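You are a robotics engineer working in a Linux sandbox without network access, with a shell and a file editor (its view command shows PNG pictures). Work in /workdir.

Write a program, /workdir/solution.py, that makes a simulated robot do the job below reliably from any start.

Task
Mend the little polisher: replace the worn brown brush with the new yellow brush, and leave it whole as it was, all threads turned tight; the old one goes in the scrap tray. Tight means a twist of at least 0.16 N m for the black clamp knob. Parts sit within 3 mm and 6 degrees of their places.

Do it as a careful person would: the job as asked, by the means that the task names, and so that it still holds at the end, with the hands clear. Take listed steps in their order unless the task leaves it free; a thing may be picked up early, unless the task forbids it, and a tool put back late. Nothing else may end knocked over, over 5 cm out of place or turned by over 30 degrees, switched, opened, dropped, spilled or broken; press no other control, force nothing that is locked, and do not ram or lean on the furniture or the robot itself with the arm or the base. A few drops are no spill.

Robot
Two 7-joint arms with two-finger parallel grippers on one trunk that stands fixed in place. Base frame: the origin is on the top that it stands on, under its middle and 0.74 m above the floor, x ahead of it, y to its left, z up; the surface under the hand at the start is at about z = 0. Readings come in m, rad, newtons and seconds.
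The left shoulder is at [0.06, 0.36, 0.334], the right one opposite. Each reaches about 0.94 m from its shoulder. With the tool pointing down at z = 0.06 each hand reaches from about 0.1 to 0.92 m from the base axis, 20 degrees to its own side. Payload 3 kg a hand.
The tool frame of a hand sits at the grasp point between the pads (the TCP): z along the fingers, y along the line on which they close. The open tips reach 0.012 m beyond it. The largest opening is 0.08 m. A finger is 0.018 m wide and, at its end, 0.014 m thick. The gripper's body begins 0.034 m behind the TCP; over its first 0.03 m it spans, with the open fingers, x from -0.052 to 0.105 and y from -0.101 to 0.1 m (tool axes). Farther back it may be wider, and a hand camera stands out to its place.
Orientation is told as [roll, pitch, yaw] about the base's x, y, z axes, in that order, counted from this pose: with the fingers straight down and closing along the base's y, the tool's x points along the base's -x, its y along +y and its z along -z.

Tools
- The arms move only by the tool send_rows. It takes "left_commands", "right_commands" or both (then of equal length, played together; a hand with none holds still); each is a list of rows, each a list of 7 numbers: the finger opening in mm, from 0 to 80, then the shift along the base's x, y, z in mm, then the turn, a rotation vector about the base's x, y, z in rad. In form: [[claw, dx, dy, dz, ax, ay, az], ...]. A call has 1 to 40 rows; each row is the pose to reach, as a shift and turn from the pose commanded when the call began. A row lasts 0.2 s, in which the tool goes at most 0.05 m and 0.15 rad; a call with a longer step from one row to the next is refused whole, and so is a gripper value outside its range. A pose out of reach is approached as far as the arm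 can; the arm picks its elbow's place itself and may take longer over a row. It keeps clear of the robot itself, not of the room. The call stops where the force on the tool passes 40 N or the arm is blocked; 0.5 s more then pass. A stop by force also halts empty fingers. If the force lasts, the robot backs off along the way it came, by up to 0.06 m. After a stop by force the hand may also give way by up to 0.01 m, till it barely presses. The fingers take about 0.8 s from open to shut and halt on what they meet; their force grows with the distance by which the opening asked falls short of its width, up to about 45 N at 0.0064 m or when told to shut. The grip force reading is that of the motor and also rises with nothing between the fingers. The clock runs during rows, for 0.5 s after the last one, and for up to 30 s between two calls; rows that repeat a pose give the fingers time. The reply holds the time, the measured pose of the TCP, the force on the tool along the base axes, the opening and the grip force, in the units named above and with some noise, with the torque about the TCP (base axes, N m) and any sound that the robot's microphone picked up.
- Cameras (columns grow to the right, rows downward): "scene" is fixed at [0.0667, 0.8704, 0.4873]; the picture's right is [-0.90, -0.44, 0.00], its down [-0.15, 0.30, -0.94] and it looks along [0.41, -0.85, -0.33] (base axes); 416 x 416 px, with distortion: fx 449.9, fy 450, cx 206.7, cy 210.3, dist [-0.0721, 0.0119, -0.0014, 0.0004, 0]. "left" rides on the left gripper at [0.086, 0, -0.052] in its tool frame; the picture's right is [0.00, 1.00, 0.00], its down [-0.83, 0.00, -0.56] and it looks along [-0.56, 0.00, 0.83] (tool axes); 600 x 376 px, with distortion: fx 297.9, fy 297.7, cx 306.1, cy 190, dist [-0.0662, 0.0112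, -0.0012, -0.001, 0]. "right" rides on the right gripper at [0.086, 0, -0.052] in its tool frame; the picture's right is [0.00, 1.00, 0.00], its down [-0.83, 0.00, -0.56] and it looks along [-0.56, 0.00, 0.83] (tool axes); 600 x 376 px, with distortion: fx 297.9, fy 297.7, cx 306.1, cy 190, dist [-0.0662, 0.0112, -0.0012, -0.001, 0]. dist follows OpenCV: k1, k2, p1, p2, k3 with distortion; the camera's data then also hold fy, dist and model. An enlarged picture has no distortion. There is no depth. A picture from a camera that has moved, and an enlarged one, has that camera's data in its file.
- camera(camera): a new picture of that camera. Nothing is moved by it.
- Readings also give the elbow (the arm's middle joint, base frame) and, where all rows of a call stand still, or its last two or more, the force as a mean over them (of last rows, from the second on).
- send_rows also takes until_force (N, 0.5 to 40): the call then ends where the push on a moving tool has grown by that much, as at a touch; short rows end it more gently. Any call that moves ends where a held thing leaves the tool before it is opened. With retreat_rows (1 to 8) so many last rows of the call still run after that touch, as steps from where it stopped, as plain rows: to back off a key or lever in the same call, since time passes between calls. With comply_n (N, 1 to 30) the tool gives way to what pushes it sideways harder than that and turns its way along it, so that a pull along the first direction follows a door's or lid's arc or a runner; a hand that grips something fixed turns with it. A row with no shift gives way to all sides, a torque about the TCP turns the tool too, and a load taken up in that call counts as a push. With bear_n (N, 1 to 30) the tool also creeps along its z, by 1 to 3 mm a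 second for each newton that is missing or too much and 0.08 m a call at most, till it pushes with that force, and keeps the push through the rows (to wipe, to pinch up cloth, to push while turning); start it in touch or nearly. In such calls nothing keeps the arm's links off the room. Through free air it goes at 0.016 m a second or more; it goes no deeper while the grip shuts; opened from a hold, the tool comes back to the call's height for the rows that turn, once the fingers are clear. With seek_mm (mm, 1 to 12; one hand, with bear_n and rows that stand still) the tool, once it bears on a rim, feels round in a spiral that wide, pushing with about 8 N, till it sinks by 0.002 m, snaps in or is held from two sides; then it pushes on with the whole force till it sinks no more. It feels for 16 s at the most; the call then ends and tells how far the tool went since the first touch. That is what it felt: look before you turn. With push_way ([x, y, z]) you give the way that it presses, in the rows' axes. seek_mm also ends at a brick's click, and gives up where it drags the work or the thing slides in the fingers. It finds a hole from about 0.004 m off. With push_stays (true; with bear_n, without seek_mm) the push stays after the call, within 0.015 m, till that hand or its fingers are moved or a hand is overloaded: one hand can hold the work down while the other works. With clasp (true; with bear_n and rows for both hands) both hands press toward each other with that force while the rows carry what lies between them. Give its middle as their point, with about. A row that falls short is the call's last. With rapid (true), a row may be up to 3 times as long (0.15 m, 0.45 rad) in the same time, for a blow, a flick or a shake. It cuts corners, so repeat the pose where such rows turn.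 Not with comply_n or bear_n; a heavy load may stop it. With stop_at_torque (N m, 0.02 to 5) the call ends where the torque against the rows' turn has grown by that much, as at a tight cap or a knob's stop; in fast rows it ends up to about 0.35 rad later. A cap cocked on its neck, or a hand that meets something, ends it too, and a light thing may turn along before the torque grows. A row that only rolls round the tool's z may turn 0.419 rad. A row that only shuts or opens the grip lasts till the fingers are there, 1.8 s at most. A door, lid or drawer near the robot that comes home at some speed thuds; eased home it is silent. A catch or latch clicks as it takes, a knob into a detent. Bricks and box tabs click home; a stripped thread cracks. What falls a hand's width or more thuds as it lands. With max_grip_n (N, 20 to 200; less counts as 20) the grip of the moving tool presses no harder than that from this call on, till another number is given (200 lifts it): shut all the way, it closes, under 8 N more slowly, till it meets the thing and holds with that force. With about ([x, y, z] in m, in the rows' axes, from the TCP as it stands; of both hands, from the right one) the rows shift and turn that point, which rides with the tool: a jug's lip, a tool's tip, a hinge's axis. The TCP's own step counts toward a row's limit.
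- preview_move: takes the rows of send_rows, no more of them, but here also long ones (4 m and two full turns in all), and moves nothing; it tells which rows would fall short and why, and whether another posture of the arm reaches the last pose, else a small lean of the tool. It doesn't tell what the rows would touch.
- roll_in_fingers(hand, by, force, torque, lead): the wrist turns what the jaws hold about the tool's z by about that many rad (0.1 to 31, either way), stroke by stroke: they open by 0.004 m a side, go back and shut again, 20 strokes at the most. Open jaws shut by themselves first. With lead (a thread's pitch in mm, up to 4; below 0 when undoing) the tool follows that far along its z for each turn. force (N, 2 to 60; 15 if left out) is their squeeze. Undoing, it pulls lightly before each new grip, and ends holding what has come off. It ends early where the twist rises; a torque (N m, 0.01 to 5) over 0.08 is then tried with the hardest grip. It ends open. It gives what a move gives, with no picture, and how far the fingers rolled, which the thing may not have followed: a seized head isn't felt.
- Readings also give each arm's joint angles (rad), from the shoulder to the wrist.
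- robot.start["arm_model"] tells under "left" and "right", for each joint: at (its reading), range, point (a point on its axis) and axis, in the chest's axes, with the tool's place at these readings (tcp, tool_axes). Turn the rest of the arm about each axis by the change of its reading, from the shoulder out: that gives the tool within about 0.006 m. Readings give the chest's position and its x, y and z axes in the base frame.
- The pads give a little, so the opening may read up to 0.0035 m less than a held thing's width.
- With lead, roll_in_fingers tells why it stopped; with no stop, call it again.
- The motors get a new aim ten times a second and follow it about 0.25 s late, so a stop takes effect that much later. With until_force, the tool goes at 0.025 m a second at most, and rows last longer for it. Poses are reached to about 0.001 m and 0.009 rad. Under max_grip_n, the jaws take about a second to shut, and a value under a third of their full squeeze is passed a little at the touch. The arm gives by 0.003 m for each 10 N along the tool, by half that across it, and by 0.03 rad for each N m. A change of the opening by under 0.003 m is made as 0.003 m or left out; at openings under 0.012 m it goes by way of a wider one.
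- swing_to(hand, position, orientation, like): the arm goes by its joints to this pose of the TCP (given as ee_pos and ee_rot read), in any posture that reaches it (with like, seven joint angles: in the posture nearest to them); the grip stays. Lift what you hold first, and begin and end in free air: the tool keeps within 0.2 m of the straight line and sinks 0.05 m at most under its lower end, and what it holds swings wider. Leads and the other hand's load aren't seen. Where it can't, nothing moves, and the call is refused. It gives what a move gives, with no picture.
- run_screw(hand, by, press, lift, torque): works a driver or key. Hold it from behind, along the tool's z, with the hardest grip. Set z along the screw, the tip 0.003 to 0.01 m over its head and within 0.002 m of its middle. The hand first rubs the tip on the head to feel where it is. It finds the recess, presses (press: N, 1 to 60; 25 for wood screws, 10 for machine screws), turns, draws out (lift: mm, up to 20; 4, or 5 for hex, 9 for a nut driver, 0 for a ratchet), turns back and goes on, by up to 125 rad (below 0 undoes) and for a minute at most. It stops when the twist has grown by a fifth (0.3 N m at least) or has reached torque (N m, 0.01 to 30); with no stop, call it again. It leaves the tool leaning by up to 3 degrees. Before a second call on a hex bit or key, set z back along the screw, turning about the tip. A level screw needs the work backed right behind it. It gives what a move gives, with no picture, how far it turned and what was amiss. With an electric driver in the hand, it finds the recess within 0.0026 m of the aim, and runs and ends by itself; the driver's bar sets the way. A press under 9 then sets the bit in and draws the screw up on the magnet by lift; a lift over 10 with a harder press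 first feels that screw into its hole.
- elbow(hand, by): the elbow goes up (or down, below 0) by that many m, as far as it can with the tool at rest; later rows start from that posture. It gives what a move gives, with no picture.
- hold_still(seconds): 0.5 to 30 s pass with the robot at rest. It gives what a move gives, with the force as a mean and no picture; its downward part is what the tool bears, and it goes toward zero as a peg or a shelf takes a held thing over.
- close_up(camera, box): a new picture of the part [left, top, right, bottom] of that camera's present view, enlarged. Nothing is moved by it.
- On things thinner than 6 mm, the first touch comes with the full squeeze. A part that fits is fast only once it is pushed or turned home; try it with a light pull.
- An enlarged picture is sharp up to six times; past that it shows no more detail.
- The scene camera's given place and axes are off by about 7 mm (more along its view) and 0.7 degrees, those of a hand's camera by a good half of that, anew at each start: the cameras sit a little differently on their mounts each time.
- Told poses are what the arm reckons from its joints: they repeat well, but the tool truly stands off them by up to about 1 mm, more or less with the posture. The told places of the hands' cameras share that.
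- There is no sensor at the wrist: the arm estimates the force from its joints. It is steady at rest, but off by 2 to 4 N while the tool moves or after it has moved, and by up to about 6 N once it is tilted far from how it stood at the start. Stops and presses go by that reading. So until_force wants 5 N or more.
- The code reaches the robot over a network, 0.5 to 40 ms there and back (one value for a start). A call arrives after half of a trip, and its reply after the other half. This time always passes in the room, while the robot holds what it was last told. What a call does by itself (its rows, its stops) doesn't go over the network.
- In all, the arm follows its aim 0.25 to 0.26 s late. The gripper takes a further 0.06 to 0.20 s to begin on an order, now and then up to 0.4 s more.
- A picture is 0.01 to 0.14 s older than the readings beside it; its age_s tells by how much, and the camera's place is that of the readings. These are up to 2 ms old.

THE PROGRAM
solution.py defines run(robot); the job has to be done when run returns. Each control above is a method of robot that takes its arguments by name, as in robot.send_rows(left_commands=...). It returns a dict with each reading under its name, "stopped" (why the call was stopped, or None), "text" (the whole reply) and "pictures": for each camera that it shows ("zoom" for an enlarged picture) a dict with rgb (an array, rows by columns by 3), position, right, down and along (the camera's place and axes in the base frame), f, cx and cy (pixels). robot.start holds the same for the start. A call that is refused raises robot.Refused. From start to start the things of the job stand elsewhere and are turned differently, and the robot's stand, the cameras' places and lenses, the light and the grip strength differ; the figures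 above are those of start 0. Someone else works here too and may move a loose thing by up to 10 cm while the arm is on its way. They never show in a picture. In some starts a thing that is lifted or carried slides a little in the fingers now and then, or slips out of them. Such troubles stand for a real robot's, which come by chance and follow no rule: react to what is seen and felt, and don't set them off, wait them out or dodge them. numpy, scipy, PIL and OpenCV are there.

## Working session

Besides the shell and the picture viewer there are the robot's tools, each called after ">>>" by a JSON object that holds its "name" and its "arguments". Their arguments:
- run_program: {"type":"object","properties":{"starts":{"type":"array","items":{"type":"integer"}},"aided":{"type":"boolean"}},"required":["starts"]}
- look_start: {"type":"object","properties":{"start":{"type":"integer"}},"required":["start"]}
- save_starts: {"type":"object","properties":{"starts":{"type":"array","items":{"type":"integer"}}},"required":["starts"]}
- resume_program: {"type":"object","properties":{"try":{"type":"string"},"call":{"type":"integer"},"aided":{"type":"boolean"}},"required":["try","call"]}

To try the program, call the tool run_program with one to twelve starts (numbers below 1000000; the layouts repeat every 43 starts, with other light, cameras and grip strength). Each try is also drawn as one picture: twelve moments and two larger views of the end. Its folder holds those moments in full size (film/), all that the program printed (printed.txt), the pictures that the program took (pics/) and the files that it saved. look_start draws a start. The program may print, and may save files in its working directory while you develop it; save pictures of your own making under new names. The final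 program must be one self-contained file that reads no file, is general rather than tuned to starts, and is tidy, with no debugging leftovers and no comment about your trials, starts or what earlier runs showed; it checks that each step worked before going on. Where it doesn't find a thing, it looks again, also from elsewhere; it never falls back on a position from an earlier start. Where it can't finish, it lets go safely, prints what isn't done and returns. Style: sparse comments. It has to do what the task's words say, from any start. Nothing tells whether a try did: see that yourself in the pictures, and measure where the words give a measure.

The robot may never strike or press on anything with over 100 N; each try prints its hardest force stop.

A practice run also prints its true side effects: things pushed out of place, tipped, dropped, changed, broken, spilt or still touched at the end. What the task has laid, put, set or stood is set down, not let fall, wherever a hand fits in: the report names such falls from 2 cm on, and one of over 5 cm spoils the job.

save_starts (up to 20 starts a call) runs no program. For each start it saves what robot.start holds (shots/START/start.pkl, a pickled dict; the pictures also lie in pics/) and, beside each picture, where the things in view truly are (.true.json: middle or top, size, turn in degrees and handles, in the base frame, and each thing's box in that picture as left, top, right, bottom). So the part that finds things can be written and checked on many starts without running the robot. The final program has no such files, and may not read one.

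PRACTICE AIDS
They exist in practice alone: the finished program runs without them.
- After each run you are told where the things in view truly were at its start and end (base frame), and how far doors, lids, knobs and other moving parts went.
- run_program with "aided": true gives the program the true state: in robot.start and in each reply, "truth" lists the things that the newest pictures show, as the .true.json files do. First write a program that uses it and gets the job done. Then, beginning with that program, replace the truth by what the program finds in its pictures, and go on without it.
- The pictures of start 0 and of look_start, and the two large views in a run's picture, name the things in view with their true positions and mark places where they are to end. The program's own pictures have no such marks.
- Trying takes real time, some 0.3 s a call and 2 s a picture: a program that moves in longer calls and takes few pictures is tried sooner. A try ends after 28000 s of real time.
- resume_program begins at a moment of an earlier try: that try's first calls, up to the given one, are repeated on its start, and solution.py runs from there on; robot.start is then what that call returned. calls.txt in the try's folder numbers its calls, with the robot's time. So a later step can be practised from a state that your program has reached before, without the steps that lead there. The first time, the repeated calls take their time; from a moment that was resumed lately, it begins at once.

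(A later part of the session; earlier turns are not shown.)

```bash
                if merit > best[0]:
                    best = merit, cell, yaw
        if best[1] is None:
            raise Trouble(f'there is no free place for the {part.name}')
        return best[1:]

    def travel(self, arm, point, yaw, lean):
        routes = []
        for height in (TRAVEL, 0.32, 0.42):
            points, rots = arm.route(point, yaw, lean, height)
            high = points[:, 2] >= TRAVEL - 1e-6
            routes.append((arm.merit(points[high], rots[high], self.solids(arm)).min(), points, rots))
            if routes[-1][0] > 0.2:
                break
        _, points, rots = max(routes, key=lambda route: route[0])
        if arm.follow(points, rots, settle=1):
            arm.glide(at(arm.aim, max(arm.aim[2], 0.34)))
            if arm.swing(at(point, max(point[2], 0.34)), stance(yaw, lean)) or arm.glide(point, settle=1):
                raise Again

    def rest(self, arm):
        if arm.resting:
            return
        yaw = 0.8 * arm.side
        point = at(arm.chain.shoulder, 0.42) + 0.26 * heading(yaw)
        arm.glide(at(arm.aim, max(arm.aim[2], 0.34)))
        if arm.swing(point, stance(yaw, LEAN)) and arm.follow(*arm.route(point, yaw, LEAN, 0.42)):
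            raise Trouble(f"the {arm.name} arm can't get out of the way")
        arm.resting = True

    def activate(self, arm):
        self.rest(next(a for a in self.arms if a is not arm))

    def choose(self, part, goal):
        """The arm that best takes a part from where it is to the goal."""
        places = [BASE if part in self.stack else part] + [goal] * (goal is not None)

        def score(arm):
            merit = min(self.site(arm, part, place)[0] for place in places)
            reach = min(apart(self.spots[places[0]], arm.chain.shoulder), 0.45) * (goal is None)
            return min(merit, 0.7) + 0.1 * (not arm.resting) + 2 * reach if merit > 0 and arm.calibrated else merit - 9

        arm = max(self.arms, key=score)
        if score(arm) < 0:
            raise Trouble(f'neither arm can handle the {part.name} where it is')
        self.activate(arm)
        return arm

    # Measuring

    def calibrate(self, arm):
        """Find how the camera sits, from the buffing wheel as seen on the way down to it."""
        self.activate(arm)
        arm.release(80)
        for _ in range(4):
            heights = (0.34, 0.275, 0.215)
            merit, yaw = self.approach(arm, self.spots[BASE], heights, LEAN, but=BASE)
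            if merit <= 0:
                return
            spot = self.spots[BASE]
            try:
                self.travel(arm, at(spot, heights[0]), yaw, LEAN)
                if not self.find(BASE, [arm.look()], spot, (0.13, 0.13)):
                    self.hunt(arm, BASE, spot)
                    continue
            except Again:
                continue
            if apart(spot, self.spots[BASE]) > 0.02:
                continue
            views = []
            for z in heights:
                arm.glide(at(self.spots[BASE], z), settle=2)
                views.append(arm.look(mask=False))
            mount, middle, share = mount_by_part(views, arm.mount, WHEEL, at(self.spots[BASE], self.seat(CREAM)))
            if share > 0.45:
                arm.mount, arm.calibrated = mount, True
                self.spots[BASE][:2] = middle
                return

    def measure_spindle(self, view):
        """Note where the view shows the spindle; returns whether it does."""
        part = COLLAR if not self.stack else WHEEL if KNOB in self.stack else self.stack[-1]
        z = part.grip + (COLLAR_TOP if not self.stack else self.seat(CREAM if part is WHEEL else part))
        spot = self.spots[BASE]
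        params, share = fit(view, part, at(spot, z), (0.003, 0.003, 0, 0, 0, 0))
        if share < 0.58:
            if not self.find(BASE, [view], spot, (0.13, 0.13)):
                return False
            reach = 0.004 if part is WORN else 0.01
            params, share = fit(view, part, at(self.spots[BASE], z), (reach, reach, 0, 0, 0, 0))
            if share < 0.38:
                return False
        self.spots[BASE] = self.spots[BASE] + at(params, 0)
        return True

    def lookout(self, arm, target, radius, yaw, lean):
        """Go where a ring on the target shows beside the held part."""
        view = arm.look_past()
        axes = stance(yaw) @ TOOL_DOWN
        shifts = lattice((0, 0.06, 0.11, 0.16, 0.22), (0, -0.08, 0.08, -0.15, 0.15, -0.22, 0.22), (0, 0.06))
        points = at(target, TRAVEL) + shifts[np.argsort(np.linalg.norm(shifts * [1, 1.5, 2], axis=1))] @ axes.T
        merits = arm.merit(points, stance(np.full(len(points), yaw), lean), self.solids(arm))
        scores = []
        for point, merit in zip(points, merits):
            view.place(point, stance(yaw, lean), arm.mount)
            scores.append(view.shows(view.pixels(target + circle(radius, 0, 16))).mean() * (merit > 0.1))
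        self.travel(arm, points[np.argmax(scores)], yaw, lean)
        return arm.look_past()

    def reach_spindle(self, arm, part):
        """Come near the spindle and measure it; returns the yaw to work there from."""
        for _ in range(4):
            spot = self.spots[BASE]
            merit, yaw = self.site(arm, part, BASE)
            if merit <= 0:
                break
            if arm.held:
                view = self.lookout(arm, at(spot, self.seat(part)), 0.028, yaw, part.lean)
            else:
                self.travel(arm, at(spot, 0.22), yaw, part.lean)
                view = arm.look()
            if not self.measure_spindle(view):
                if apart(spot, self.spots[BASE]) < 0.01:
                    self.hunt(arm, BASE, spot)
            elif apart(spot, self.spots[BASE]) < 0.012:
                self.notice(view)
                return yaw
        raise Again

    def measure_part(self, view, part, reach):
        centre = at(self.spots[part], self.floors[part] + part.grip)
        params, share = fit(view, part, centre, (reach, reach, 0, 0, 0, 0.53 * (part is KNOB)))
        if share > 0.42:
            self.spots[part] = at(centre + params[:3], 0.0)
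        return share > 0.42

    # Handling

    def lift(self, arm, clear):
        """Draw the held part straight up till the TCP is at the clear height."""
        for _ in range(4):
            if not arm.feel(clear, 14, step=0.01):
                return
            arm.glide(arm.aim + at(np.clip(arm.reading('wrist_force') * 1e-4, -5e-4, 5e-4), -0.001))
        arm.feel(self.seat(arm.held) + arm.held.grip - 0.002, 8)
        arm.release()
        raise Again

    def take_off(self, arm, part):
        arm.release()
        yaw = self.reach_spindle(arm, part)
        grip = at(self.spots[BASE], self.seat(part) + part.grip)
        arm.glide(at(grip, arm.aim[2]), stance(yaw, part.lean))
        if arm.feel(grip[2], 8, step=0.01) and arm.pos[2] > grip[2] + 0.002:
            raise Again
        if part is KNOB:
            self.unscrew(arm)
        if not arm.grasp(part):
            arm.release()
            raise Again
        self.lift(arm, SPINDLE_TOP + part.grip + 0.008)
        self.stack.remove(part)

    def unscrew(self, arm):
        for _ in range(4):
            if 'come off' in arm.roll(-20)[0]:
                return
        raise Trouble("the knob doesn't come off")

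    def pick_up(self, arm, part):
        arm.release()
        spot = self.spots[part]
        yaw = self.site(arm, part, part)[1]
        self.travel(arm, at(spot, TRAVEL), yaw, part.lean)
        view = arm.look()
        if not (self.find(part, [view], spot, (0.13, 0.13)) or self.hunt(arm, part, spot)):
            raise Trouble(f"can't find the {part.name}")
        self.notice(view)
        if apart(spot, self.spots[part]) > 0.015 or apart(spot, arm.aim) > 0.015:
            raise Again
        z = self.floors[part] + part.grip
        arm.glide(at(self.spots[part], z + 0.06), settle=2)
        if not self.measure_part(arm.look(), part, 0.007):
            raise Again
        arm.glide(at(self.spots[part], z + 0.035))
        if arm.feel(z, 8) and arm.pos[2] > z + 0.002 or not arm.grasp(part):
            arm.release()
            raise Again
        del self.spots[part], self.floors[part]
        arm.glide(at(arm.aim, z + 0.03), step=0.008)

    def set_down(self, arm, xy, floor, yaw):
        part = arm.held
        z = floor + part.grip
        self.travel(arm, at(xy, z + 0.04), yaw, part.lean)
        if not arm.feel(z + 0.01, 6):
            arm.feel(z - 0.005, 5, step=0.002)
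        if arm.pos[2] > z + 0.012:
            arm.glide(at(xy, TRAVEL))
            return False
        arm.release()
        self.spots[part], self.floors[part] = at(xy, 0.0), floor
        arm.glide(at(xy, z + 0.04), step=0.015)
        arm.glide(at(xy, TRAVEL), settle=1)
        view = arm.look()
        if not (self.find(part, [view], xy, (0.06, 0.06)) or self.hunt(arm, part, xy)):
            raise Trouble(f"can't find the {part.name} after setting it down")
        self.notice(view)
        return True

    def park(self, arm):
        for _ in range(3):
            cell, yaw = self.parking(arm, arm.held)
            if self.set_down(arm, cell, 0.0, yaw):
                return
            cells, room = self.room
            room[:] = np.minimum(room, np.linalg.norm(cells - cell, axis=1) - 0.08)
        raise Trouble(f'there is no free place for the {arm.held.name}')

    def scrap(self, arm, part):
        for _ in range(4):
            spot = self.spots[TRAY]
            merit, yaw = self.site(arm, part, TRAY)
            if merit <= 0:
                break
            view = self.lookout(arm, at(spot, 0.01), 0.075, yaw, part.lean)
            if not self.find(TRAY, [view], spot, (0.13, 0.13)):
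                self.hunt(arm, TRAY, spot)
            elif apart(spot, self.spots[TRAY]) < 0.02 and self.set_down(arm, self.spots[TRAY], TRAY_FLOOR, yaw):
                return
        raise Again

    def put_on(self, arm, part):
        yaw = self.reach_spindle(arm, part)
        axes = stance(yaw) @ TOOL_DOWN
        arm.glide(at(self.spots[BASE], SPINDLE_TOP + part.grip + 0.014), stance(yaw, part.lean), settle=1)
        params = np.zeros(6) if part is KNOB else arm.in_fingers()
        if params is None or np.any(np.abs(params[[0, 2, 3, 4]]) > (0.0025, 0.005, 0.06, 0.1)):
            raise Again
        upright = Rot.from_rotvec(params[3:]).inv()
        offset = axes @ upright.apply(params[:3]) - part.grip * UP
        arm.glide(at(self.spots[BASE], SPINDLE_TOP + 0.005) - offset,
                  axes @ upright.as_matrix() @ stance(0, part.lean), step=0.004, settle=1)
        seat = KNOB_ON_TIP if part is KNOB else self.seat(part)
        for _ in range(4):
            before = arm.pos[2]
            if arm.pos[2] + offset[2] < seat + 0.006 or not arm.feel(seat + 0.005 - offset[2], 8):
                touched = arm.feel(seat - 0.004 - offset[2], 6, step=0.002)
                if not touched or arm.pos[2] + offset[2] < seat + 0.002:
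                    break
            if arm.pos[2] + offset[2] > SPINDLE_TOP - 0.004 or arm.pos[2] > before - 0.001:
                break
        if abs(arm.pos[2] + offset[2] - seat) > 0.002:
            self.lift(arm, SPINDLE_TOP + 0.008 - offset[2])
            raise Again
        self.stack.append(part)
        if part is not KNOB:
            arm.release()
            arm.feel(SPINDLE_TOP + 0.03, 12, step=0.02)

    def tighten(self, arm):
        arm.held = None
        for _ in range(6):
            stopped, rolled = arm.roll(20, torque=0.5)
            if 'twist' in stopped and rolled < 0.8:
                break
        else:
            raise Trouble("the knob doesn't come tight")
        top = self.seat(KNOB) + KNOB.height
        arm.release(60)
        arm.glide(at(self.spots[BASE], top + 0.025))
        arm.fingers(0)
        arm.feel(top + 0.008, 5, step=0.002)
        self.tight = abs(arm.pos[2] - 0.012 - top) < 0.002
        arm.glide(at(arm.aim, TRAVEL))
        if not self.tight:
            raise Trouble("the knob isn't down on the flange")

    def recover(self, arm, part):
        """Find a part that has slipped out of the fingers."""
        lost = arm.pos
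        arm.release()
        arm.feel(max(lost[2], 0.22), 12, step=0.02)
        threaded = apart(lost, self.spots[BASE]) < 0.005 and lost[2] - part.grip < SPINDLE_TOP
        if part in self.stack:
            self.stack.remove(part)
        if threaded or not self.hunt(arm, part, lost):
            if apart(lost, self.spots[BASE]) > 0.03:
                raise Trouble(f"the {part.name} has slipped and can't be found")
            self.stack.append(part)

    def bring(self, part, goal):
        """Bring a part to the goal: the spindle (BASE), the TRAY, or anywhere on the table (None)."""
        for _ in range(12):
            if self.home(part) is goal:
                return
            arm = self.choose(part, goal)
            try:
                try:
                    self.take_off(arm, part) if part in self.stack else self.pick_up(arm, part)
                    if goal is BASE:
                        self.put_on(arm, part)
                    elif goal is TRAY:
                        self.scrap(arm, part)
                    else:
                        self.park(arm)
                except Again:
                    if arm.held:
                        self.park(arm)
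            except Slip:
                self.recover(arm, part)
        raise Trouble(f"the {part.name} can't be brought to its place")

    def mend(self):
        self.survey()
        for arm in sorted(self.arms, key=lambda arm: apart(arm.chain.shoulder, self.spots[BASE])):
            self.calibrate(arm)
        for part in reversed(OVER_THE_BRUSH):
            self.bring(part, None)
        self.bring(WORN, TRAY)
        for part in (YELLOW, *OVER_THE_BRUSH):
            self.bring(part, BASE)
        self.tighten(next(arm for arm in self.arms if not arm.resting))

    def withdraw(self):
        for arm in self.arms:
            if arm.held:
                self.park(arm)
            self.rest(arm)


def run(robot):
    job = Job(robot)
    try:
        job.mend()
        print('The polisher is mended.')
    except Trouble as trouble:
        print('Not done:', trouble)
    job.withdraw()
E
python3 - <<'E'
s=open('/workdir/dev/c_see.py').read()
s=s.replace("    return params[:6], min(shares[:len(views)])","    return params[:6], params[6:], min(shares[:len(views)])")
open('/workdir/dev/c_see.py','w').write(s)
s=open('/workdir/dev/b_kin.py').read().rstrip('\n')+'\n\n\n'
open('/workdir/dev/b_kin.py','w').write(s)
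E
cat > dev/build.sh <<'E'
#!/bin/bash
cd /workdir
cat dev/a_head.py dev/b_kin.py dev/c_see.py dev/d_arm.py dev/e_job.py $@ > solution.py
python3 -c "import ast;ast.parse(open('/workdir/solution.py').read())"
E
chmod +x dev/build.sh; dev/build.sh; wc -l solution.py
cat > /tmp/plan.py <<'E'
import pickle,json,time
exec(open('/workdir/solution.py').read())
class R: pass
for i in range(43):
    T={}
    for k in (i,i+43):
      for c in ['scene','left','right']:
        try:
            for t in json.load(open(f'shots/{k}/pics/000_{c}.true.json'))['things']: T[t['name']]=t
        except FileNotFoundError: pass
    try:
        for l in pickle.load(open(f'runs/012_start{i}/log.pkl','rb')):
            for t in l['truth']: T[t['name']]=t
    except FileNotFoundError: pass
    r=R(); r.start=pickle.load(open(f'shots/{i}/start.pkl','rb')); job=Job(r)
    for a in job.arms: a.aim=at(a.chain.shoulder,0.42)+0.26*heading(0.8*a.side); a.calibrated=a.resting=True
    for th,n in ((BASE,'little polisher'),(TRAY,'scrap tray'),(LEAFLET,'polisher leaflet'),(YELLOW,'new yellow brush')):
        if n not in T: continue
        t=T[n]; c=np.array(t.get('centre',t.get('top')))[:2]; yw=np.radians(t['yaw'])
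        if th is LEAFLET: yw+=np.pi/2; c=c-0.0965*heading(yw)[:2]
        job.spots[th]=np.r_[c,yw]
    job.floors[YELLOW]=0
    o='%2d'%i
    for nm,part,th in (('knob',KNOB,BASE),('worn',WORN,BASE),('tray',WORN,TRAY),('yel',YELLOW,YELLOW)):
        o+=' |'+nm
        for a in job.arms:
            if th in job.spots:
                m,y=job.site(a,part,th); o+=' %4.1f(%4.1f)'%(m,wrap(y-a.bearing(job.spots[th])))
            else: o+=' '*11
    print(o)
E
python3 /tmp/plan.py
```

```text
1100 solution.py
 0 |knob  1.0( 0.0)  0.8( 0.0) |worn  1.7( 1.2)  1.5( 0.0) |tray  0.8( 0.0)  1.2(-1.8) |yel -0.2( 2.0) -0.4(-1.0)
 1 |knob  0.9( 0.0) -2.5( 0.0) |worn  1.6( 2.1)  0.8( 0.0) |tray  1.4( 0.0)  1.6(-1.9) |yel -0.8( 2.4)  1.2(-0.8)
 2 |knob  1.4( 0.0)  0.4( 0.0) |worn  1.7( 1.5)  1.7( 0.0) |tray  1.0( 0.9)  1.2(-0.9) |yel  0.3(-2.0)  0.4(-1.9)
 3 |knob -0.3( 0.0) -2.5( 0.0) |worn  1.6( 1.8)  0.6(-0.3) |tray  1.6(-0.3)  1.7(-1.3) |yel -0.0( 2.4)  0.5( 1.5)
 4 |knob -2.5( 0.0)  1.3( 0.0) |worn  1.1( 0.0)  1.7(-1.9) |tray  0.6( 0.0)  0.0(-1.8) |yel  0.7( 0.6)  0.6(-0.9)
 5 |knob  1.1( 0.0)  1.2( 0.0) |worn  1.7(-1.2)  1.7(-1.3) |tray  0.8( 0.0)  1.0(-1.5) |yel                      
 6 |knob  1.5( 0.0)  0.1( 0.0) |worn  1.7( 1.7)  1.4( 0.0) |tray  1.4( 0.0)  1.4(-1.5) |yel -0.6( 2.4)  0.1( 0.0)
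 7 |knob -2.5( 0.0)  1.2( 0.0) |worn  1.3( 0.0)  1.7(-1.6) |tray  0.6( 0.0)  0.4(-1.9) |yel  1.6( 2.0)  1.0( 0.0)
 8 |knob  1.1( 0.0) -2.5( 0.0) |worn  1.7( 1.8)  1.1( 0.0) |tray  1.4( 0.0)  1.6(-1.9) |yel  0.4( 1.8)  0.6( 0.0)
 9 |knob  1.3( 0.0)  1.1( 0.0) |worn  1.7( 1.5)  1.7( 1.2) |tray  0.8( 0.0)  1.2(-1.8) |yel  0.9( 1.7)  0.8( 0.0)
10 |knob  1.3( 0.0)  0.1( 0.0) |worn  1.4(-2.2)  1.4( 0.0) |tray  1.6( 0.3)  1.6(-1.2) |yel -4.0( 0.0)  0.2( 0.0)
11 |knob -2.5( 0.0)  1.2( 0.0) |worn  1.2( 0.0)  1.7(-1.8) |tray  0.6( 0.0)  0.5(-1.9) |yel  1.2( 0.6)  1.0(-0.8)
12 |knob  1.4( 0.0)  0.4( 0.0) |worn  1.7( 1.5)  1.7( 0.0) |tray  1.0( 0.9)  1.2(-1.0) |yel -0.2( 2.4)  0.2( 0.0)
13 |knob  1.3( 0.0) -2.5( 0.0) |worn  1.6( 1.7)  1.2( 0.0) |tray                       |yel  0.9(-1.5)  1.0( 1.8)
14 |knob  1.7( 0.0)  0.5( 0.0) |worn  1.7( 1.8)  1.6( 0.0) |tray  1.1( 0.3)  1.5(-1.5) |yel                      
15 |knob  1.2( 0.0)  1.2( 0.0) |worn  1.7(-1.3)  1.7( 1.3) |tray  0.8( 0.0)  1.1(-1.5) |yel  1.1( 1.7)  0.4(-1.0)
16 |knob  1.6( 0.0) -2.5( 0.0) |worn  1.6( 2.0)  1.3( 0.0) |tray  1.4( 0.0)  1.6(-1.9) |yel -0.8( 2.0)  0.3( 0.0)
17 |knob  1.6( 0.0) -2.5( 0.0) |worn  1.7( 1.8)  1.3( 0.0) |tray  1.3( 0.1)  1.3(-1.8) |yel  0.7( 2.1)  1.2( 0.0)
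18 |knob  1.6( 0.0) -2.5( 0.0) |worn  1.6( 2.0)  1.1( 0.0) |tray  1.4( 0.0)  1.5(-1.2) |yel -0.4( 2.0)  0.6( 0.0)
19 |knob  1.5( 0.0)  0.5( 0.0) |worn  1.7( 1.7)  1.6( 0.0) |tray  0.8( 0.0)  1.4(-2.2) |yel  0.7( 1.7)  1.0( 0.3)
20 |knob -0.2( 0.0) -2.5( 0.0) |worn  1.6( 1.8)  0.7(-0.3) |tray  1.5( 0.0)  1.6(-1.5) |yel -0.2( 1.8)  0.7(-0.1)
21 |knob  0.9( 0.0)  0.1( 0.0) |worn  1.7( 1.3)  1.4(-0.1) |tray  1.3( 0.5)  1.4(-1.5) |yel  0.6( 2.1)  0.5(-0.8)
22 |knob  1.1(-0.3) -2.5( 0.0) |worn  1.5( 2.1)  0.8( 0.0) |tray  1.6( 0.0)  1.6(-1.2) |yel                      
23 |knob  1.3(-0.5) -2.5( 0.0) |worn  1.4( 2.2)  0.9( 0.0) |tray  1.6( 0.0)  1.7(-1.3) |yel -0.9( 2.1)  1.3(-0.5)
24 |knob  1.6( 0.0)  0.4( 0.0) |worn  1.7(-2.1)  1.6( 0.6) |tray  1.4( 0.0)  1.5(-1.8) |yel -0.2( 2.2)  0.3( 0.0)
25 |knob  1.2( 0.0)  0.3( 0.0) |worn  1.4( 2.2)  1.6( 0.1) |tray  1.6( 0.5)  1.7(-1.3) |yel -3.2( 0.0)  0.6( 0.0)
26 |knob  1.4( 0.0)  0.9( 0.0) |worn  1.7( 1.5)  1.5( 0.0) |tray  0.8( 0.1)  1.3(-1.5) |yel  0.8( 2.4)  0.9(-0.5)
27 |knob  1.5( 0.0)  0.6( 0.0) |worn  1.4(-0.9)  1.7( 0.6) |tray  0.8( 0.0)  1.4(-2.2) |yel  0.7( 1.5)  0.8( 0.0)
28 |knob  0.1( 0.0)  1.6( 0.0) |worn  1.4( 0.0)  1.6(-1.9) |tray  0.6( 0.0) -0.4(-1.6) |yel  1.4(-0.8)  1.2(-1.3)
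29 |knob  1.1( 0.0)  0.3( 0.0) |worn  1.7( 1.3)  1.7( 0.0) |tray  0.8(-0.3)  1.4(-2.4) |yel  0.4( 1.5)  0.3(-0.5)
30 |knob  1.6( 0.0)  0.1( 0.0) |worn  1.6( 2.0)  1.4( 0.0) |tray  1.4( 0.0)  1.6(-1.9) |yel -1.5( 2.1)  0.4( 0.0)
31 |knob  1.5( 0.0)  0.1( 0.0) |worn  1.6( 2.1)  1.4( 0.0) |tray  1.4( 0.0)  1.6(-1.9) |yel  0.3( 1.5)  1.2(-0.5)
32 |knob  1.6( 0.0)  0.7( 0.0) |worn  1.6( 2.0)  1.5( 0.0) |tray  1.3( 0.3)  1.4(-1.5) |yel  0.5( 2.4)  0.4( 0.1)
33 |knob  0.1( 0.0)  1.3( 0.0) |worn  1.4( 0.0)  1.5( 2.2) |tray  0.7( 0.0) -2.9( 0.0) |yel  1.7( 1.3)  1.4(-0.5)
34 |knob  0.0( 0.0)  0.9( 0.0) |worn  1.3( 0.1)  1.7(-1.5) |tray  0.6( 0.0)  0.5(-1.9) |yel  1.5(-2.4)  1.1( 0.8)
35 |knob  1.7( 0.0)  0.9( 0.0) |worn  1.7( 2.0)  1.4( 0.0) |tray  1.3( 0.5)  1.4(-1.3) |yel  0.4( 2.4)  1.1( 0.0)
36 |knob  1.7( 0.0)  0.2( 0.0) |worn  1.7( 1.8)  1.6( 0.0) |tray  1.1( 0.0)  1.5(-2.1) |yel -0.3( 1.8)  0.3( 0.0)
37 |knob  0.9(-0.5) -2.5( 0.0) |worn  1.5( 2.1)  0.6( 0.0) |tray  1.5( 0.6)  1.7(-1.0) |yel -5.5( 0.0)  0.2( 0.0)
38 |knob  1.6( 0.0)  0.8( 0.0) |worn  1.6(-2.1)  1.5( 0.0) |tray  1.3( 0.3)  1.5(-1.6) |yel  0.8( 0.9)  0.8(-0.5)
39 |knob  1.0( 0.0)  1.3( 0.0) |worn  1.7(-1.2)  1.7( 1.5) |tray  0.8( 0.0)  0.8(-1.0) |yel  1.2(-2.2)  0.6(-1.0)
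40 |knob  1.7( 0.0)  0.8( 0.0) |worn  1.6(-1.8)  1.7( 1.1) |tray  1.0( 0.3)  1.2(-0.9) |yel                      
41 |knob  1.4( 0.0) -2.5( 0.0) |worn  1.7( 1.8)  1.2( 0.0) |tray  1.4( 0.0)  1.6(-1.9) |yel  0.8( 1.8)  0.8( 0.0)
42 |knob  1.4( 0.0)  0.2( 0.0) |worn  1.7( 1.5)  1.6( 0.0) |tray  1.2( 0.6)  1.4(-1.3) |yel -0.8( 2.0) -0.5(-0.3)
```

```bash
cd /workdir && ls . dev runs && cat dev/build.sh && cat dev/a_head.py dev/b_kin.py
```

```text
.:
dev
pics
runs
shots
solution.py
start0
tab.py

dev:
a_head.py
b_kin.py
build.sh
c_see.py
cam.py
d_arm.py
e1.py
e10.py
e2.py
e3.py
e4.py
e5.py
e6.py
e7.py
e8.py
e9.py
e_job.py
exp_lib.py
kin.py
lib.py
model0.py
mont.py
off.py
t1.py

runs:
002_start1
005_start0
006_start0
007_start0
008_start0
009_start0
010_start0
011_start0
012_start0
012_start10
012_start25
012_start3
012_start33
012_start37
012_start38
012_start4
012_start42
012_start6
013_start0
014_start0
#!/bin/bash
cd /workdir
cat dev/a_head.py dev/b_kin.py dev/c_see.py dev/d_arm.py dev/e_job.py $@ > solution.py
python3 -c "import ast;ast.parse(open('/workdir/solution.py').read())"
"""Replace the worn brush of the little polisher.

The parts come off the spindle one by one and wait on the table, the worn brush goes in the tray,
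and the stack is built up again on the new brush. All places are measured with the hands' cameras.
"""
from collections import namedtuple
from dataclasses import dataclass

import cv2
import numpy as np
from scipy import ndimage, optimize
from scipy.spatial.transform import Rotation as Rot

UP = np.array([0.0, 0.0, 1.0])
TOOL_DOWN = np.diag([-1.0, 1.0, -1.0])
# At this lean the spindle passes between the palm and the hand's camera.
LEAN = np.pi / 4
TRAVEL = 0.24

SPINDLE_TOP = 0.170
KNOB_ON_TIP = 0.166
COLLAR_TOP = 0.046
BASE_TOP = 0.040
TRAY_FLOOR = 0.004
BORE = 0.0063

TABLE, RED, NOT_RED, GOLD, BLUE, PLAIN, BROWN, DARK, LIGHT = range(9)

# A rounded box that stands on the table.
Solid = namedtuple('Solid', 'x y yaw half_x half_y round top')

# Balls round the gripper and the wrist: x, y, z in the tool frame, and the radius.
HAND_BALLS = np.array(
    [[0, y, -0.004, 0.013] for y in (-0.034, 0.034)]
    + [[0, y, z, 0.024] for y in (-0.082, -0.04, 0, 0.04, 0.082) for z in (-0.056, -0.088)]
    + [[0.094, 0, -0.066, 0.026], [-0.041, 0, -0.055, 0.02], [-0.041, 0, -0.075, 0.02]]
    + [[0, 0, z, 0.052] for z in (-0.14, -0.19, -0.24)])


class Trouble(Exception):
    """The job can't go on."""


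    """The step has to be planned anew."""


class Slip(Exception):
    """The held part has left the fingers."""


def wrap(angle):
    return (angle + np.pi) % (2 * np.pi) - np.pi


def heading(yaw):
    return np.stack(np.broadcast_arrays(np.cos(yaw), np.sin(yaw), 0.0), -1)


def at(xy, z):
    return np.array([xy[0], xy[1], z])


def apart(a, b):
    return np.hypot(a[0] - b[0], a[1] - b[1])


def stance(yaw, lean=0.0):
    """Tool axes with the wrist leaning toward yaw and the camera on top."""
    angles = np.stack(np.broadcast_arrays(0.0, lean, yaw), -1)
    return Rot.from_euler('xyz', angles).as_matrix() @ TOOL_DOWN


def span(half, step):
    return step * np.arange(-int(half / step), int(half / step) + 1)


def lattice(*axes):
    return np.stack(np.meshgrid(*axes, indexing='ij'), -1).reshape(-1, len(axes))


def circle(radius, z, count):
    return radius * heading(np.linspace(0, 2 * np.pi, count, endpoint=False)) + z * UP


def frame(half_x, half_y, z):
    shares = np.linspace(-0.85, 0.85, 5)
    return np.r_[lattice(half_x * shares, [-half_y, half_y], [z]), lattice([-half_x, half_x], half_y * shares, [z])]


def board(rises, sides):
    """Points on the leaflet's sloping face, from the middle of its front edge."""
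    return lattice(rises, sides) @ np.array([[0.5, 0, 0.866], [0, 1, 0]])


def pattern(*groups):
    """Points with the colour expected at each, from groups of (points, colour)."""
    return (np.concatenate([points for points, _ in groups]),
            np.concatenate([np.full(len(points), 1 << colour, np.uint16) for points, colour in groups]))


def rings(*faces):
    return pattern(*((circle(radius, z, 16), colour) for radius, z, colour in faces))


def post(xy, radius, top):
    return Solid(xy[0], xy[1], 0.0, 0.0, 0.0, radius, top)


def distance(solids, points):
    """Distance of points from the nearest solid."""
    nearest = np.full(points.shape[:-1], 1.0)
    for s in solids:
        dx, dy = points[..., 0] - s.x, points[..., 1] - s.y
        u = np.abs(dx * np.cos(s.yaw) + dy * np.sin(s.yaw)) - s.half_x
        v = np.abs(dy * np.cos(s.yaw) - dx * np.sin(s.yaw)) - s.half_y
        side = np.hypot(np.maximum(u, 0), np.maximum(v, 0)) + np.minimum(np.maximum(u, v), 0) - s.round
        above = points[..., 2] - s.top
        outside = np.hypot(np.maximum(side, 0), np.maximum(above, 0))
        nearest = np.minimum(nearest, outside + np.minimum(np.maximum(side, above), 0))
    return nearest


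@dataclass(eq=False)
class Thing:
    name: str
    looks: tuple = ()
    yaws: tuple = (0.0,)
    least: float = 0.8  # share of its looks that has to match


@dataclass(eq=False)
class Part(Thing):
    rims: tuple = ()  # circles: radius, height over the foot
    height: float = 0.029
    radius: float = 0.047
    grip: float = 0.0338  # height of the TCP over the foot
    width: float = 0.030  # as the fingers read it
    lean: float = LEAN
    lobe: float = 0.0


BASE = Thing('polisher', pattern((frame(0.078, 0.058, BASE_TOP), RED), (frame(0.071, 0.051, BASE_TOP), RED),
                                 (frame(0.094, 0.074, 0.025), NOT_RED), (frame(0.104, 0.084, 0.025), TABLE)),
             tuple(span(1.5, 0.31)), 0.6)
TRAY = Thing('scrap tray', pattern((frame(0.069, 0.059, 0.016), PLAIN), (frame(0.05, 0.04, 0.01), PLAIN),
                                   (frame(0.083, 0.073, 0.012), TABLE), (frame(0.093, 0.083, 0.012), TABLE)),
             tuple(span(1.5, 0.35)))
LEAFLET = Thing('leaflet', pattern((board([0.008, 0.02], span(0.2, 0.049)), PLAIN),
                                   (board([0.02, 0.04, 0.06], [-0.2, 0.2]), PLAIN),
                                   (lattice([-0.008, -0.02], span(0.2, 0.049), [0.0]), TABLE),
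                                   (board([0.005, 0.02, 0.035], [-0.222, 0.222]), TABLE)),
                tuple(span(0.65, 0.1)), 0.88)

HUB = ((BORE, 0.029), (0.015, 0.029), (0.016, 0.028))
WHEEL_RIM = (0.0469, 0.018)
WORN = Part('worn brush', rings((0.003, 0.029, DARK), (0.011, 0.029, BROWN), (0.019, 0.019, BROWN),
                                (0.027, 0.017, BROWN)), rims=HUB + ((0.021, 0.019),))
YELLOW = Part('yellow brush', rings((0.027, 0.017, GOLD), (0.040, 0.017, GOLD), (0.056, 0.005, TABLE)),
              rims=HUB + ((0.021, 0.019),))
BLACK = Part('black brush', rings((0.012, 0.029, LIGHT), (0.026, 0.017, DARK), (0.039, 0.017, DARK),
                                  (0.056, 0.005, TABLE)), rims=HUB + ((0.021, 0.019),))
CREAM = Part('buffing wheel', rings((0.012, 0.029, BLUE), (0.024, 0.018, PLAIN), (0.042, 0.018, PLAIN),
                                    (0.056, 0.005, TABLE)), rims=HUB + ((0.0197, 0.019), WHEEL_RIM))
SPACER = Part('spacer', rings((0.010, 0.012, GOLD), (0.012, 0.012, GOLD), (0.022, 0.005, TABLE)),
              rims=((0.0071, 0.012), (0.0149, 0.0115)), height=0.012, radius=0.015, grip=0.017, width=0.029)
FLANGE = Part('flange', rings((0.012, 0.008, PLAIN), (0.022, 0.003, PLAIN), (0.032, 0.001, TABLE)),
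              rims=((0.0064, 0.013), (0.013, 0.013), (0.026, 0.0028)), height=0.013, radius=0.026, grip=0.0188,
              width=0.025)
KNOB = Part('knob', rings((0.006, 0.013, PLAIN), (0.014, 0.013, PLAIN), (0.026, 0.013, TABLE)),
            rims=((0.0185, 0.0185), (0.0185, 0.007)), height=0.020, radius=0.020, grip=0.014, width=0.0375,
            lean=0.0, lobe=0.0013)
# What shows of the bare spindle's foot, and of the wheel under the knob.
COLLAR = Part('collar', rims=((0.0178, 0.0), (0.0198, -0.003)), grip=0.0)
WHEEL = Part('wheel', rims=(WHEEL_RIM,), grip=0.0)

OVER_THE_BRUSH = (SPACER, BLACK, CREAM, FLANGE, KNOB)


class Chain:
    """Kinematics of one arm, for many postures at once."""

    def __init__(self, model, chest):
        self.zero = np.array(model['at'])
        self.low, self.high = np.array(model['range']).T
        self.point = np.array(model['point']) + chest
        self.axis = np.array(model['axis'])
        self.axis /= np.linalg.norm(self.axis, axis=1)[:, None]
        self.tcp = np.array(model['tcp']) + chest
        self.tool = Rot.from_matrix(np.array(model['tool_axes']).T).as_matrix()
        self.shoulder = self.point[0]
        self.mirror = np.sign(self.axis[0, 2])

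    def forward(self, q):
        R = np.tile(np.eye(3), (len(q), 1, 1))
        t = np.zeros((len(q), 3))
        points, axes = [], []
        for j in range(7):
            points.append(R @ self.point[j] + t)
            axes.append(R @ self.axis[j])
            R = R @ Rot.from_rotvec(np.outer(q[:, j] - self.zero[j], self.axis[j])).as_matrix()
            t = points[-1] - R @ self.point[j]
        return R @ self.tcp + t, R @ self.tool, np.stack(points, 1), np.stack(axes, 1)

    def inverse(self, p, R):
        """Postures with the elbow straight up, and how far each stays from the joints' limits."""
        out = p - 0.21 * R[:, :, 2] - self.shoulder
        bearing = np.arctan2(out[:, 1], out[:, 0])
        yaw = np.arctan2(-R[:, 0, 1], R[:, 1, 1])
        middle = (self.low[6] + self.high[6]) / 2
        q = np.tile([0, 0, 0, 2.1, 0, 1.1, 0], (len(p), 1))
        q[:, 0] = self.mirror * bearing
        q[:, 6] = middle + wrap(self.mirror * (bearing - yaw) - middle)
        free = [0, 1, 3, 4, 5, 6]
        for _ in range(20):
            tcp, tool, points, axes = self.forward(q)
            miss = np.c_[p - tcp, 0.3 * Rot.from_matrix(R @ tool.transpose(0, 2, 1)).as_rotvec()]
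            J = np.concatenate([np.cross(axes, tcp[:, None] - points), 0.3 * axes], 2)[:, free]
            step = np.linalg.solve(J @ J.transpose(0, 2, 1) + 1e-4 * np.eye(6), J @ miss[..., None])[..., 0]
            q[:, free] += step / np.maximum(1, np.abs(step).max(1) / 0.4)[:, None]
            q = np.clip(q, self.low, self.high)
        slack = np.minimum(q - self.low, self.high - q).min(1)
        slack = np.minimum(slack, 0.4 * (q[:, 3] - 0.6))
        return q, np.where(np.linalg.norm(miss, axis=1) < 0.002, slack, -1.0)

    def balls(self, q):
        """Centres and radii of balls that cover the hand, the wrist and the forearm."""
        tcp, tool, points, _ = self.forward(q)
        hand = tcp[:, None] + HAND_BALLS[:, :3] @ tool.transpose(0, 2, 1)
        shares = np.linspace(0, 1, 6)[:, None]
        arm = points[:, 4:5] * (1 - shares) + points[:, 3:4] * shares
        return np.concatenate([hand, arm], 1), np.r_[HAND_BALLS[:, 3], np.full(6, 0.08)]
```

```bash
cd /workdir && cat dev/c_see.py
```

```text
def colours(rgb):
    """One bit for each class of colour that a pixel belongs to."""
    r, g, b = np.moveaxis(cv2.GaussianBlur(rgb, (0, 0), 1.0) + 4, -1, 0)
    warm, cool = np.log(r / g), np.log(b / g)
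    warmest = np.interp(r, [40, 100], [0.36, 0.2])
    table = (warm < -0.42 * cool - 0.09) & (warm < warmest) & (cool < -0.12)
    gold = (cool < -0.85) & (warm >= warmest) & (warm < 0.85)
    red = (cool > -0.85) & (warm > 0.75)
    blue = cool > 0.4
    plain = ~(table | gold | red | blue)
    dark = plain & (r < 60)
    classes = {TABLE: table, RED: red, NOT_RED: ~red, GOLD: gold, BLUE: blue, PLAIN: plain,
               BROWN: plain & (warm > 0.2), DARK: dark, LIGHT: ~dark & ~table}
    return sum(mask.astype(np.uint16) << bit for bit, mask in classes.items())


class View:
    """A picture of a hand's camera, placed by the hand's own pose and the camera's mount."""

    def __init__(self, picture, pos, rot, mount):
        self.picture = picture
        self.place(pos, rot, mount)
        self.rgb = picture['rgb'].astype(np.float32)
        self.colours = colours(self.rgb)
        self.tone = np.sqrt(self.rgb + 4)
        self.clear = np.ones(self.rgb.shape[:2], np.uint8)

    def place(self, pos, rot, mount):
        self.pos, self.rot = pos, rot
        self.eye = pos + rot @ mount[:3]
        self.axes = rot @ Rot.from_rotvec(mount[3:]).as_matrix()

    def pixels(self, points):
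        lens = self.picture
        x, y, z = np.moveaxis((points - self.eye) @ self.axes, -1, 0)
        z = np.maximum(z, 1e-3)
        x, y = np.clip(x / z, -1.5, 1.5), np.clip(y / z, -1.5, 1.5)
        k1, k2, p1, p2, k3 = lens.get('dist', np.zeros(5))
        s = x * x + y * y
        gain = 1 + s * (k1 + s * (k2 + s * k3))
        u = x * gain + 2 * p1 * x * y + p2 * (s + 2 * x * x)
        v = y * gain + 2 * p2 * x * y + p1 * (s + 2 * y * y)
        return np.stack([lens['cx'] + lens['f'] * u, lens['cy'] + lens.get('fy', lens['f']) * v], -1)

    def hide(self, corners):
        """Leave out what lies behind a convex body, given in the tool frame."""
        hull = cv2.convexHull(self.pixels(self.pos + corners @ self.rot.T).round().astype(np.int32))
        cv2.fillConvexPoly(self.clear, hull, 0)
        self.colours *= self.clear

    def read(self, image, pixels, smooth=True):
        grid = pixels.astype(np.float32).reshape(len(pixels), -1, 2)
        mode = cv2.INTER_LINEAR if smooth else cv2.INTER_NEAREST
        parts = [cv2.remap(image, grid[i:i + 30000], None, mode) for i in range(0, len(grid), 30000)]
        return np.concatenate(parts).reshape(pixels.shape[:-1] + image.shape[2:])

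    def shows(self, pixels):
        inner = np.pad(self.clear[3:-3, 3:-3], 3)
        return self.read(inner, pixels, smooth=False) > 0

    def across(self, points, tangents):
        pixels = self.pixels(points)
        along = self.pixels(points + 1e-4 * tangents) - pixels
        return pixels, along[..., ::-1] * [1, -1] / (np.linalg.norm(along, axis=-1, keepdims=True) + 1e-9)

    def marks(self, points, tangents, reach):
        """The strongest edge across each point: its pixel, its normal, and whether there is one."""
        pixels, normals = self.across(points, tangents)
        steps = span(reach + 2, 0.25)
        profile = self.read(self.rgb, pixels[:, None] + steps[:, None] * normals[:, None])
        slope = np.linalg.norm(ndimage.gaussian_filter1d(profile, 2.5, 1, order=1, mode='nearest'), axis=2)
        slope *= 2 / np.sqrt(profile.mean((1, 2)) + 4)[:, None]
        rows, peak = np.arange(len(pixels)), slope[:, 8:-8].argmax(1) + 8
        before, top, after = (slope[rows, peak + k] for k in (-1, 0, 1))
        shift = steps[peak] + 0.125 * (before - after) / np.minimum(before - 2 * top + after, -1e-6)
        sharp = (top > 0.25) & (top >= before) & (top >= after) & self.shows(pixels)
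        return pixels + np.where(sharp, shift, 0)[:, None] * normals, normals, sharp


def votes(views, thing, spots, z):
    """For each spot (x, y, yaw): the share of a thing's looks that is in view, and the share that matches."""
    points, bits = thing.looks
    cos, sin = np.cos(spots[:, 2:]), np.sin(spots[:, 2:])
    world = np.stack(np.broadcast_arrays(spots[:, :1] + cos * points[:, 0] - sin * points[:, 1],
                                         spots[:, 1:2] + sin * points[:, 0] + cos * points[:, 1],
                                         z + points[:, 2]), -1)
    found = [view.read(view.colours, view.pixels(world), smooth=False) for view in views]
    return sum((f > 0).mean(1) for f in found), sum((f & bits > 0).mean(1) for f in found)


def search(views, thing, middle, reach, z=0.0):
    """The spot (x, y, yaw) within reach of the middle where a thing's looks fit best; None if they fit nowhere."""
    step = min(0.015, 0.2 * np.abs(thing.looks[0][:, :2]).max())
    turn = np.ptp(thing.yaws[:2])
    spots = lattice(middle[0] + span(reach[0], step), middle[1] + span(reach[1], step), thing.yaws)
    for _ in range(3):
        seen, right = np.concatenate([votes(views, thing, chunk, z)
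                                      for chunk in np.array_split(spots, len(spots) // 5000 + 1)], 1)
        score = (right - 0.5 * seen) / np.sqrt(seen + 0.3)
        first = score.argmax()
        near = (np.abs(spots - spots[first]) <= [0.02, 0.02, 0.2]).all(1)
        best = np.average(spots, 0, near * np.exp((score - score[first]) / 0.01))
        step, turn = step / 2.5, turn / 2.5
        spots = best + lattice(step * np.arange(-4, 5), step * np.arange(-4, 5), np.unique(turn * np.arange(-2, 3)))
    return best if right[first] >= thing.least * seen[first] and seen[first] >= 0.4 else None


def snap(edges, start, spread):
    """Adjust parameters till the edges that they give lie on the pictures' edges.

    Returns the parameters and, for each set of edges, the share of it that was met.
    """
    free = spread > 0

    def full(values):
        params = start.copy()
        params[free] += values * spread[free]
        return params

    def misses(values):
        return [((view.pixels(points) - marks) * normals).sum(1)[sharp & open_]
                for (view, points, _, _), (marks, normals, sharp, open_) in zip(edges(full(values)), found)]

    values = np.zeros(free.sum())
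    for reach in (2.5, 1.5, 1.0):
        found = [(*view.marks(points, tangents, reach), open_ & view.shows(view.pixels(points)))
                 for view, points, tangents, open_ in edges(full(values))]
        values = optimize.least_squares(lambda v: np.concatenate(misses(v) + [0.4 * v]), values,
                                        loss='cauchy', f_scale=0.3 * reach, max_nfev=20).x
    shares = [(np.abs(miss) < 0.6).sum() / max(marks[3].sum(), 30) for miss, marks in zip(misses(values), found)]
    return full(values), shares


def outline(part, held=False):
    """Points and tangents of a part's rims, from where the TCP grips it."""
    rims = part.rims + (((BORE, 0.0),) if held else ())
    points = np.concatenate([circle(radius, z - part.grip, 48) for radius, z in rims])
    angles = np.arctan2(points[:, 1], points[:, 0])
    return (points + part.lobe * np.cos(6 * angles)[:, None] * heading(angles),
            heading(angles + np.pi / 2) - 6 * part.lobe / part.radius * np.sin(6 * angles)[:, None] * heading(angles))


def in_sight(part, points, eye):
    """Which rim points the part's own higher faces leave open to the eye."""
    inner = np.hypot(points[:, 0], points[:, 1]) < BORE + 1e-5
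    open_ = np.ones(len(points), bool)
    for radius, z in part.rims:
        rise = z - part.grip - points[:, 2]
        ray = points + (eye - points) * (rise / (eye[2] - points[:, 2]))[:, None]
        out = np.hypot(ray[:, 0], ray[:, 1])
        open_ &= (rise < 0.002) | np.where(inner, out < BORE, out > radius + 0.0005)
    return open_


def rims(view, part, centre, axes, held=False):
    points, tangents = outline(part, held)
    return view, centre + points @ axes.T, tangents @ axes.T, in_sight(part, points, (view.eye - centre) @ axes)


def fit(view, part, centre, spread, axes=np.eye(3), held=False):
    """Shift and turn, within spread and in these axes, that lay a part's rims on the picture, and the share met."""
    spread = np.array(spread, float)
    trials = lattice(*(span(half, step) for half, step in zip(spread, (7e-4, 7e-4, 15e-4, 0.1, 0.1, 0.15))))
    points, tangents = outline(part, held)
    open_ = in_sight(part, points, (view.eye - centre) @ axes)
    turns = (axes @ Rot.from_rotvec(trials[:, 3:]).as_matrix()).transpose(0, 2, 1)
    pixels, normals = view.across(centre + (trials[:, :3] @ axes.T)[:, None] + points[open_] @ turns,
                                  tangents[open_] @ turns)
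    contrast = view.read(view.tone, pixels + 0.8 * normals) - view.read(view.tone, pixels - 0.8 * normals)
    score = np.tanh(np.linalg.norm(contrast, axis=2) / 2) * view.shows(pixels)

    def edges(p):
        return [rims(view, part, centre + axes @ p[:3], axes @ Rot.from_rotvec(p[3:]).as_matrix(), held)]

    params, (share,) = snap(edges, trials[score.mean(1).argmax()], spread)
    return params, share


def pad_edges(view):
    """Where the black pads of the open fingers meet the white."""
    shares = np.linspace(0, 1, 16)[:, None]
    points = np.r_[[0.00974, 0.0489, -0.004] + shares * [0, 0, 0.011], [0.005, 0.0471, -0.00674] - shares * [0.012, 0, 0]]
    points = np.r_[points, points * [1, -1, 1]]
    tangents = np.tile(np.repeat([[0, 0, 1.0], [1.0, 0, 0]], 16, 0), (2, 1))
    return view, view.pos + points @ view.rot.T, tangents @ view.rot.T, np.ones(64, bool)


def mount_by_pads(view, mount):
    """The camera's place on the hand, from the open fingers in its picture."""
    _, points, _, _ = pad_edges(view)
    outward = 0.0008 * np.repeat([1, -1], 32)[:, None] * view.rot[:, 1]
    shifts = lattice(span(0.013, 0.001), span(0.013, 0.001), span(0.021, 0.0015)) @ view.axes.T
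    moved = points[::2] - shifts[:, None]
    light = np.log(view.tone.mean(2))
    step = view.read(light, view.pixels(moved + outward[::2])) - view.read(light, view.pixels(moved - outward[::2]))
    score = np.tanh(2 * step).reshape(-1, 4, 8).mean(2)
    shift = shifts[(score.min(1) + score.mean(1)).argmax()] @ view.rot

    def edges(p):
        view.place(view.pos, view.rot, p)
        return [pad_edges(view)]

    mount, (share,) = snap(edges, mount + np.r_[shift, 0, 0, 0], np.repeat([0.005, 0.004], 3))
    return mount, share


def mount_by_part(views, mount, part, centre):
    """The camera's mount from views of the open fingers and of one part at several heights."""
    def edges(p):
        for view in views:
            view.place(view.pos, view.rot, p[:6])
        return [rims(view, part, at(p[6:], centre[2]), np.eye(3)) for view in views] + [pad_edges(v) for v in views]

    # A turn about the pads brings the views' first estimates together.
    seen = []
    for view in views:
        view.place(view.pos, view.rot, mount)
        seen.append(view.pixels(centre + fit(view, part, centre, (0.009, 0.009, 0, 0, 0, 0))[0][:3]))
    pads = views[0].pixels(pad_edges(views[0])[1])

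    def misses(p):
        edges(p)
        apart = [view.pixels(at(p[6:], centre[2])) - pixel for view, pixel in zip(views, seen)]
        return np.r_[np.ravel(apart), 0.2 * np.ravel(views[0].pixels(pad_edges(views[0])[1]) - pads)]

    params = optimize.least_squares(misses, np.r_[mount, centre[:2]], x_scale=0.001).x
    params, shares = snap(edges, params, np.repeat([0.005, 0.015, 0.01], [3, 3, 2]))
    edges(params)
    return params[:6], params[6:], min(shares[:len(views)])
```

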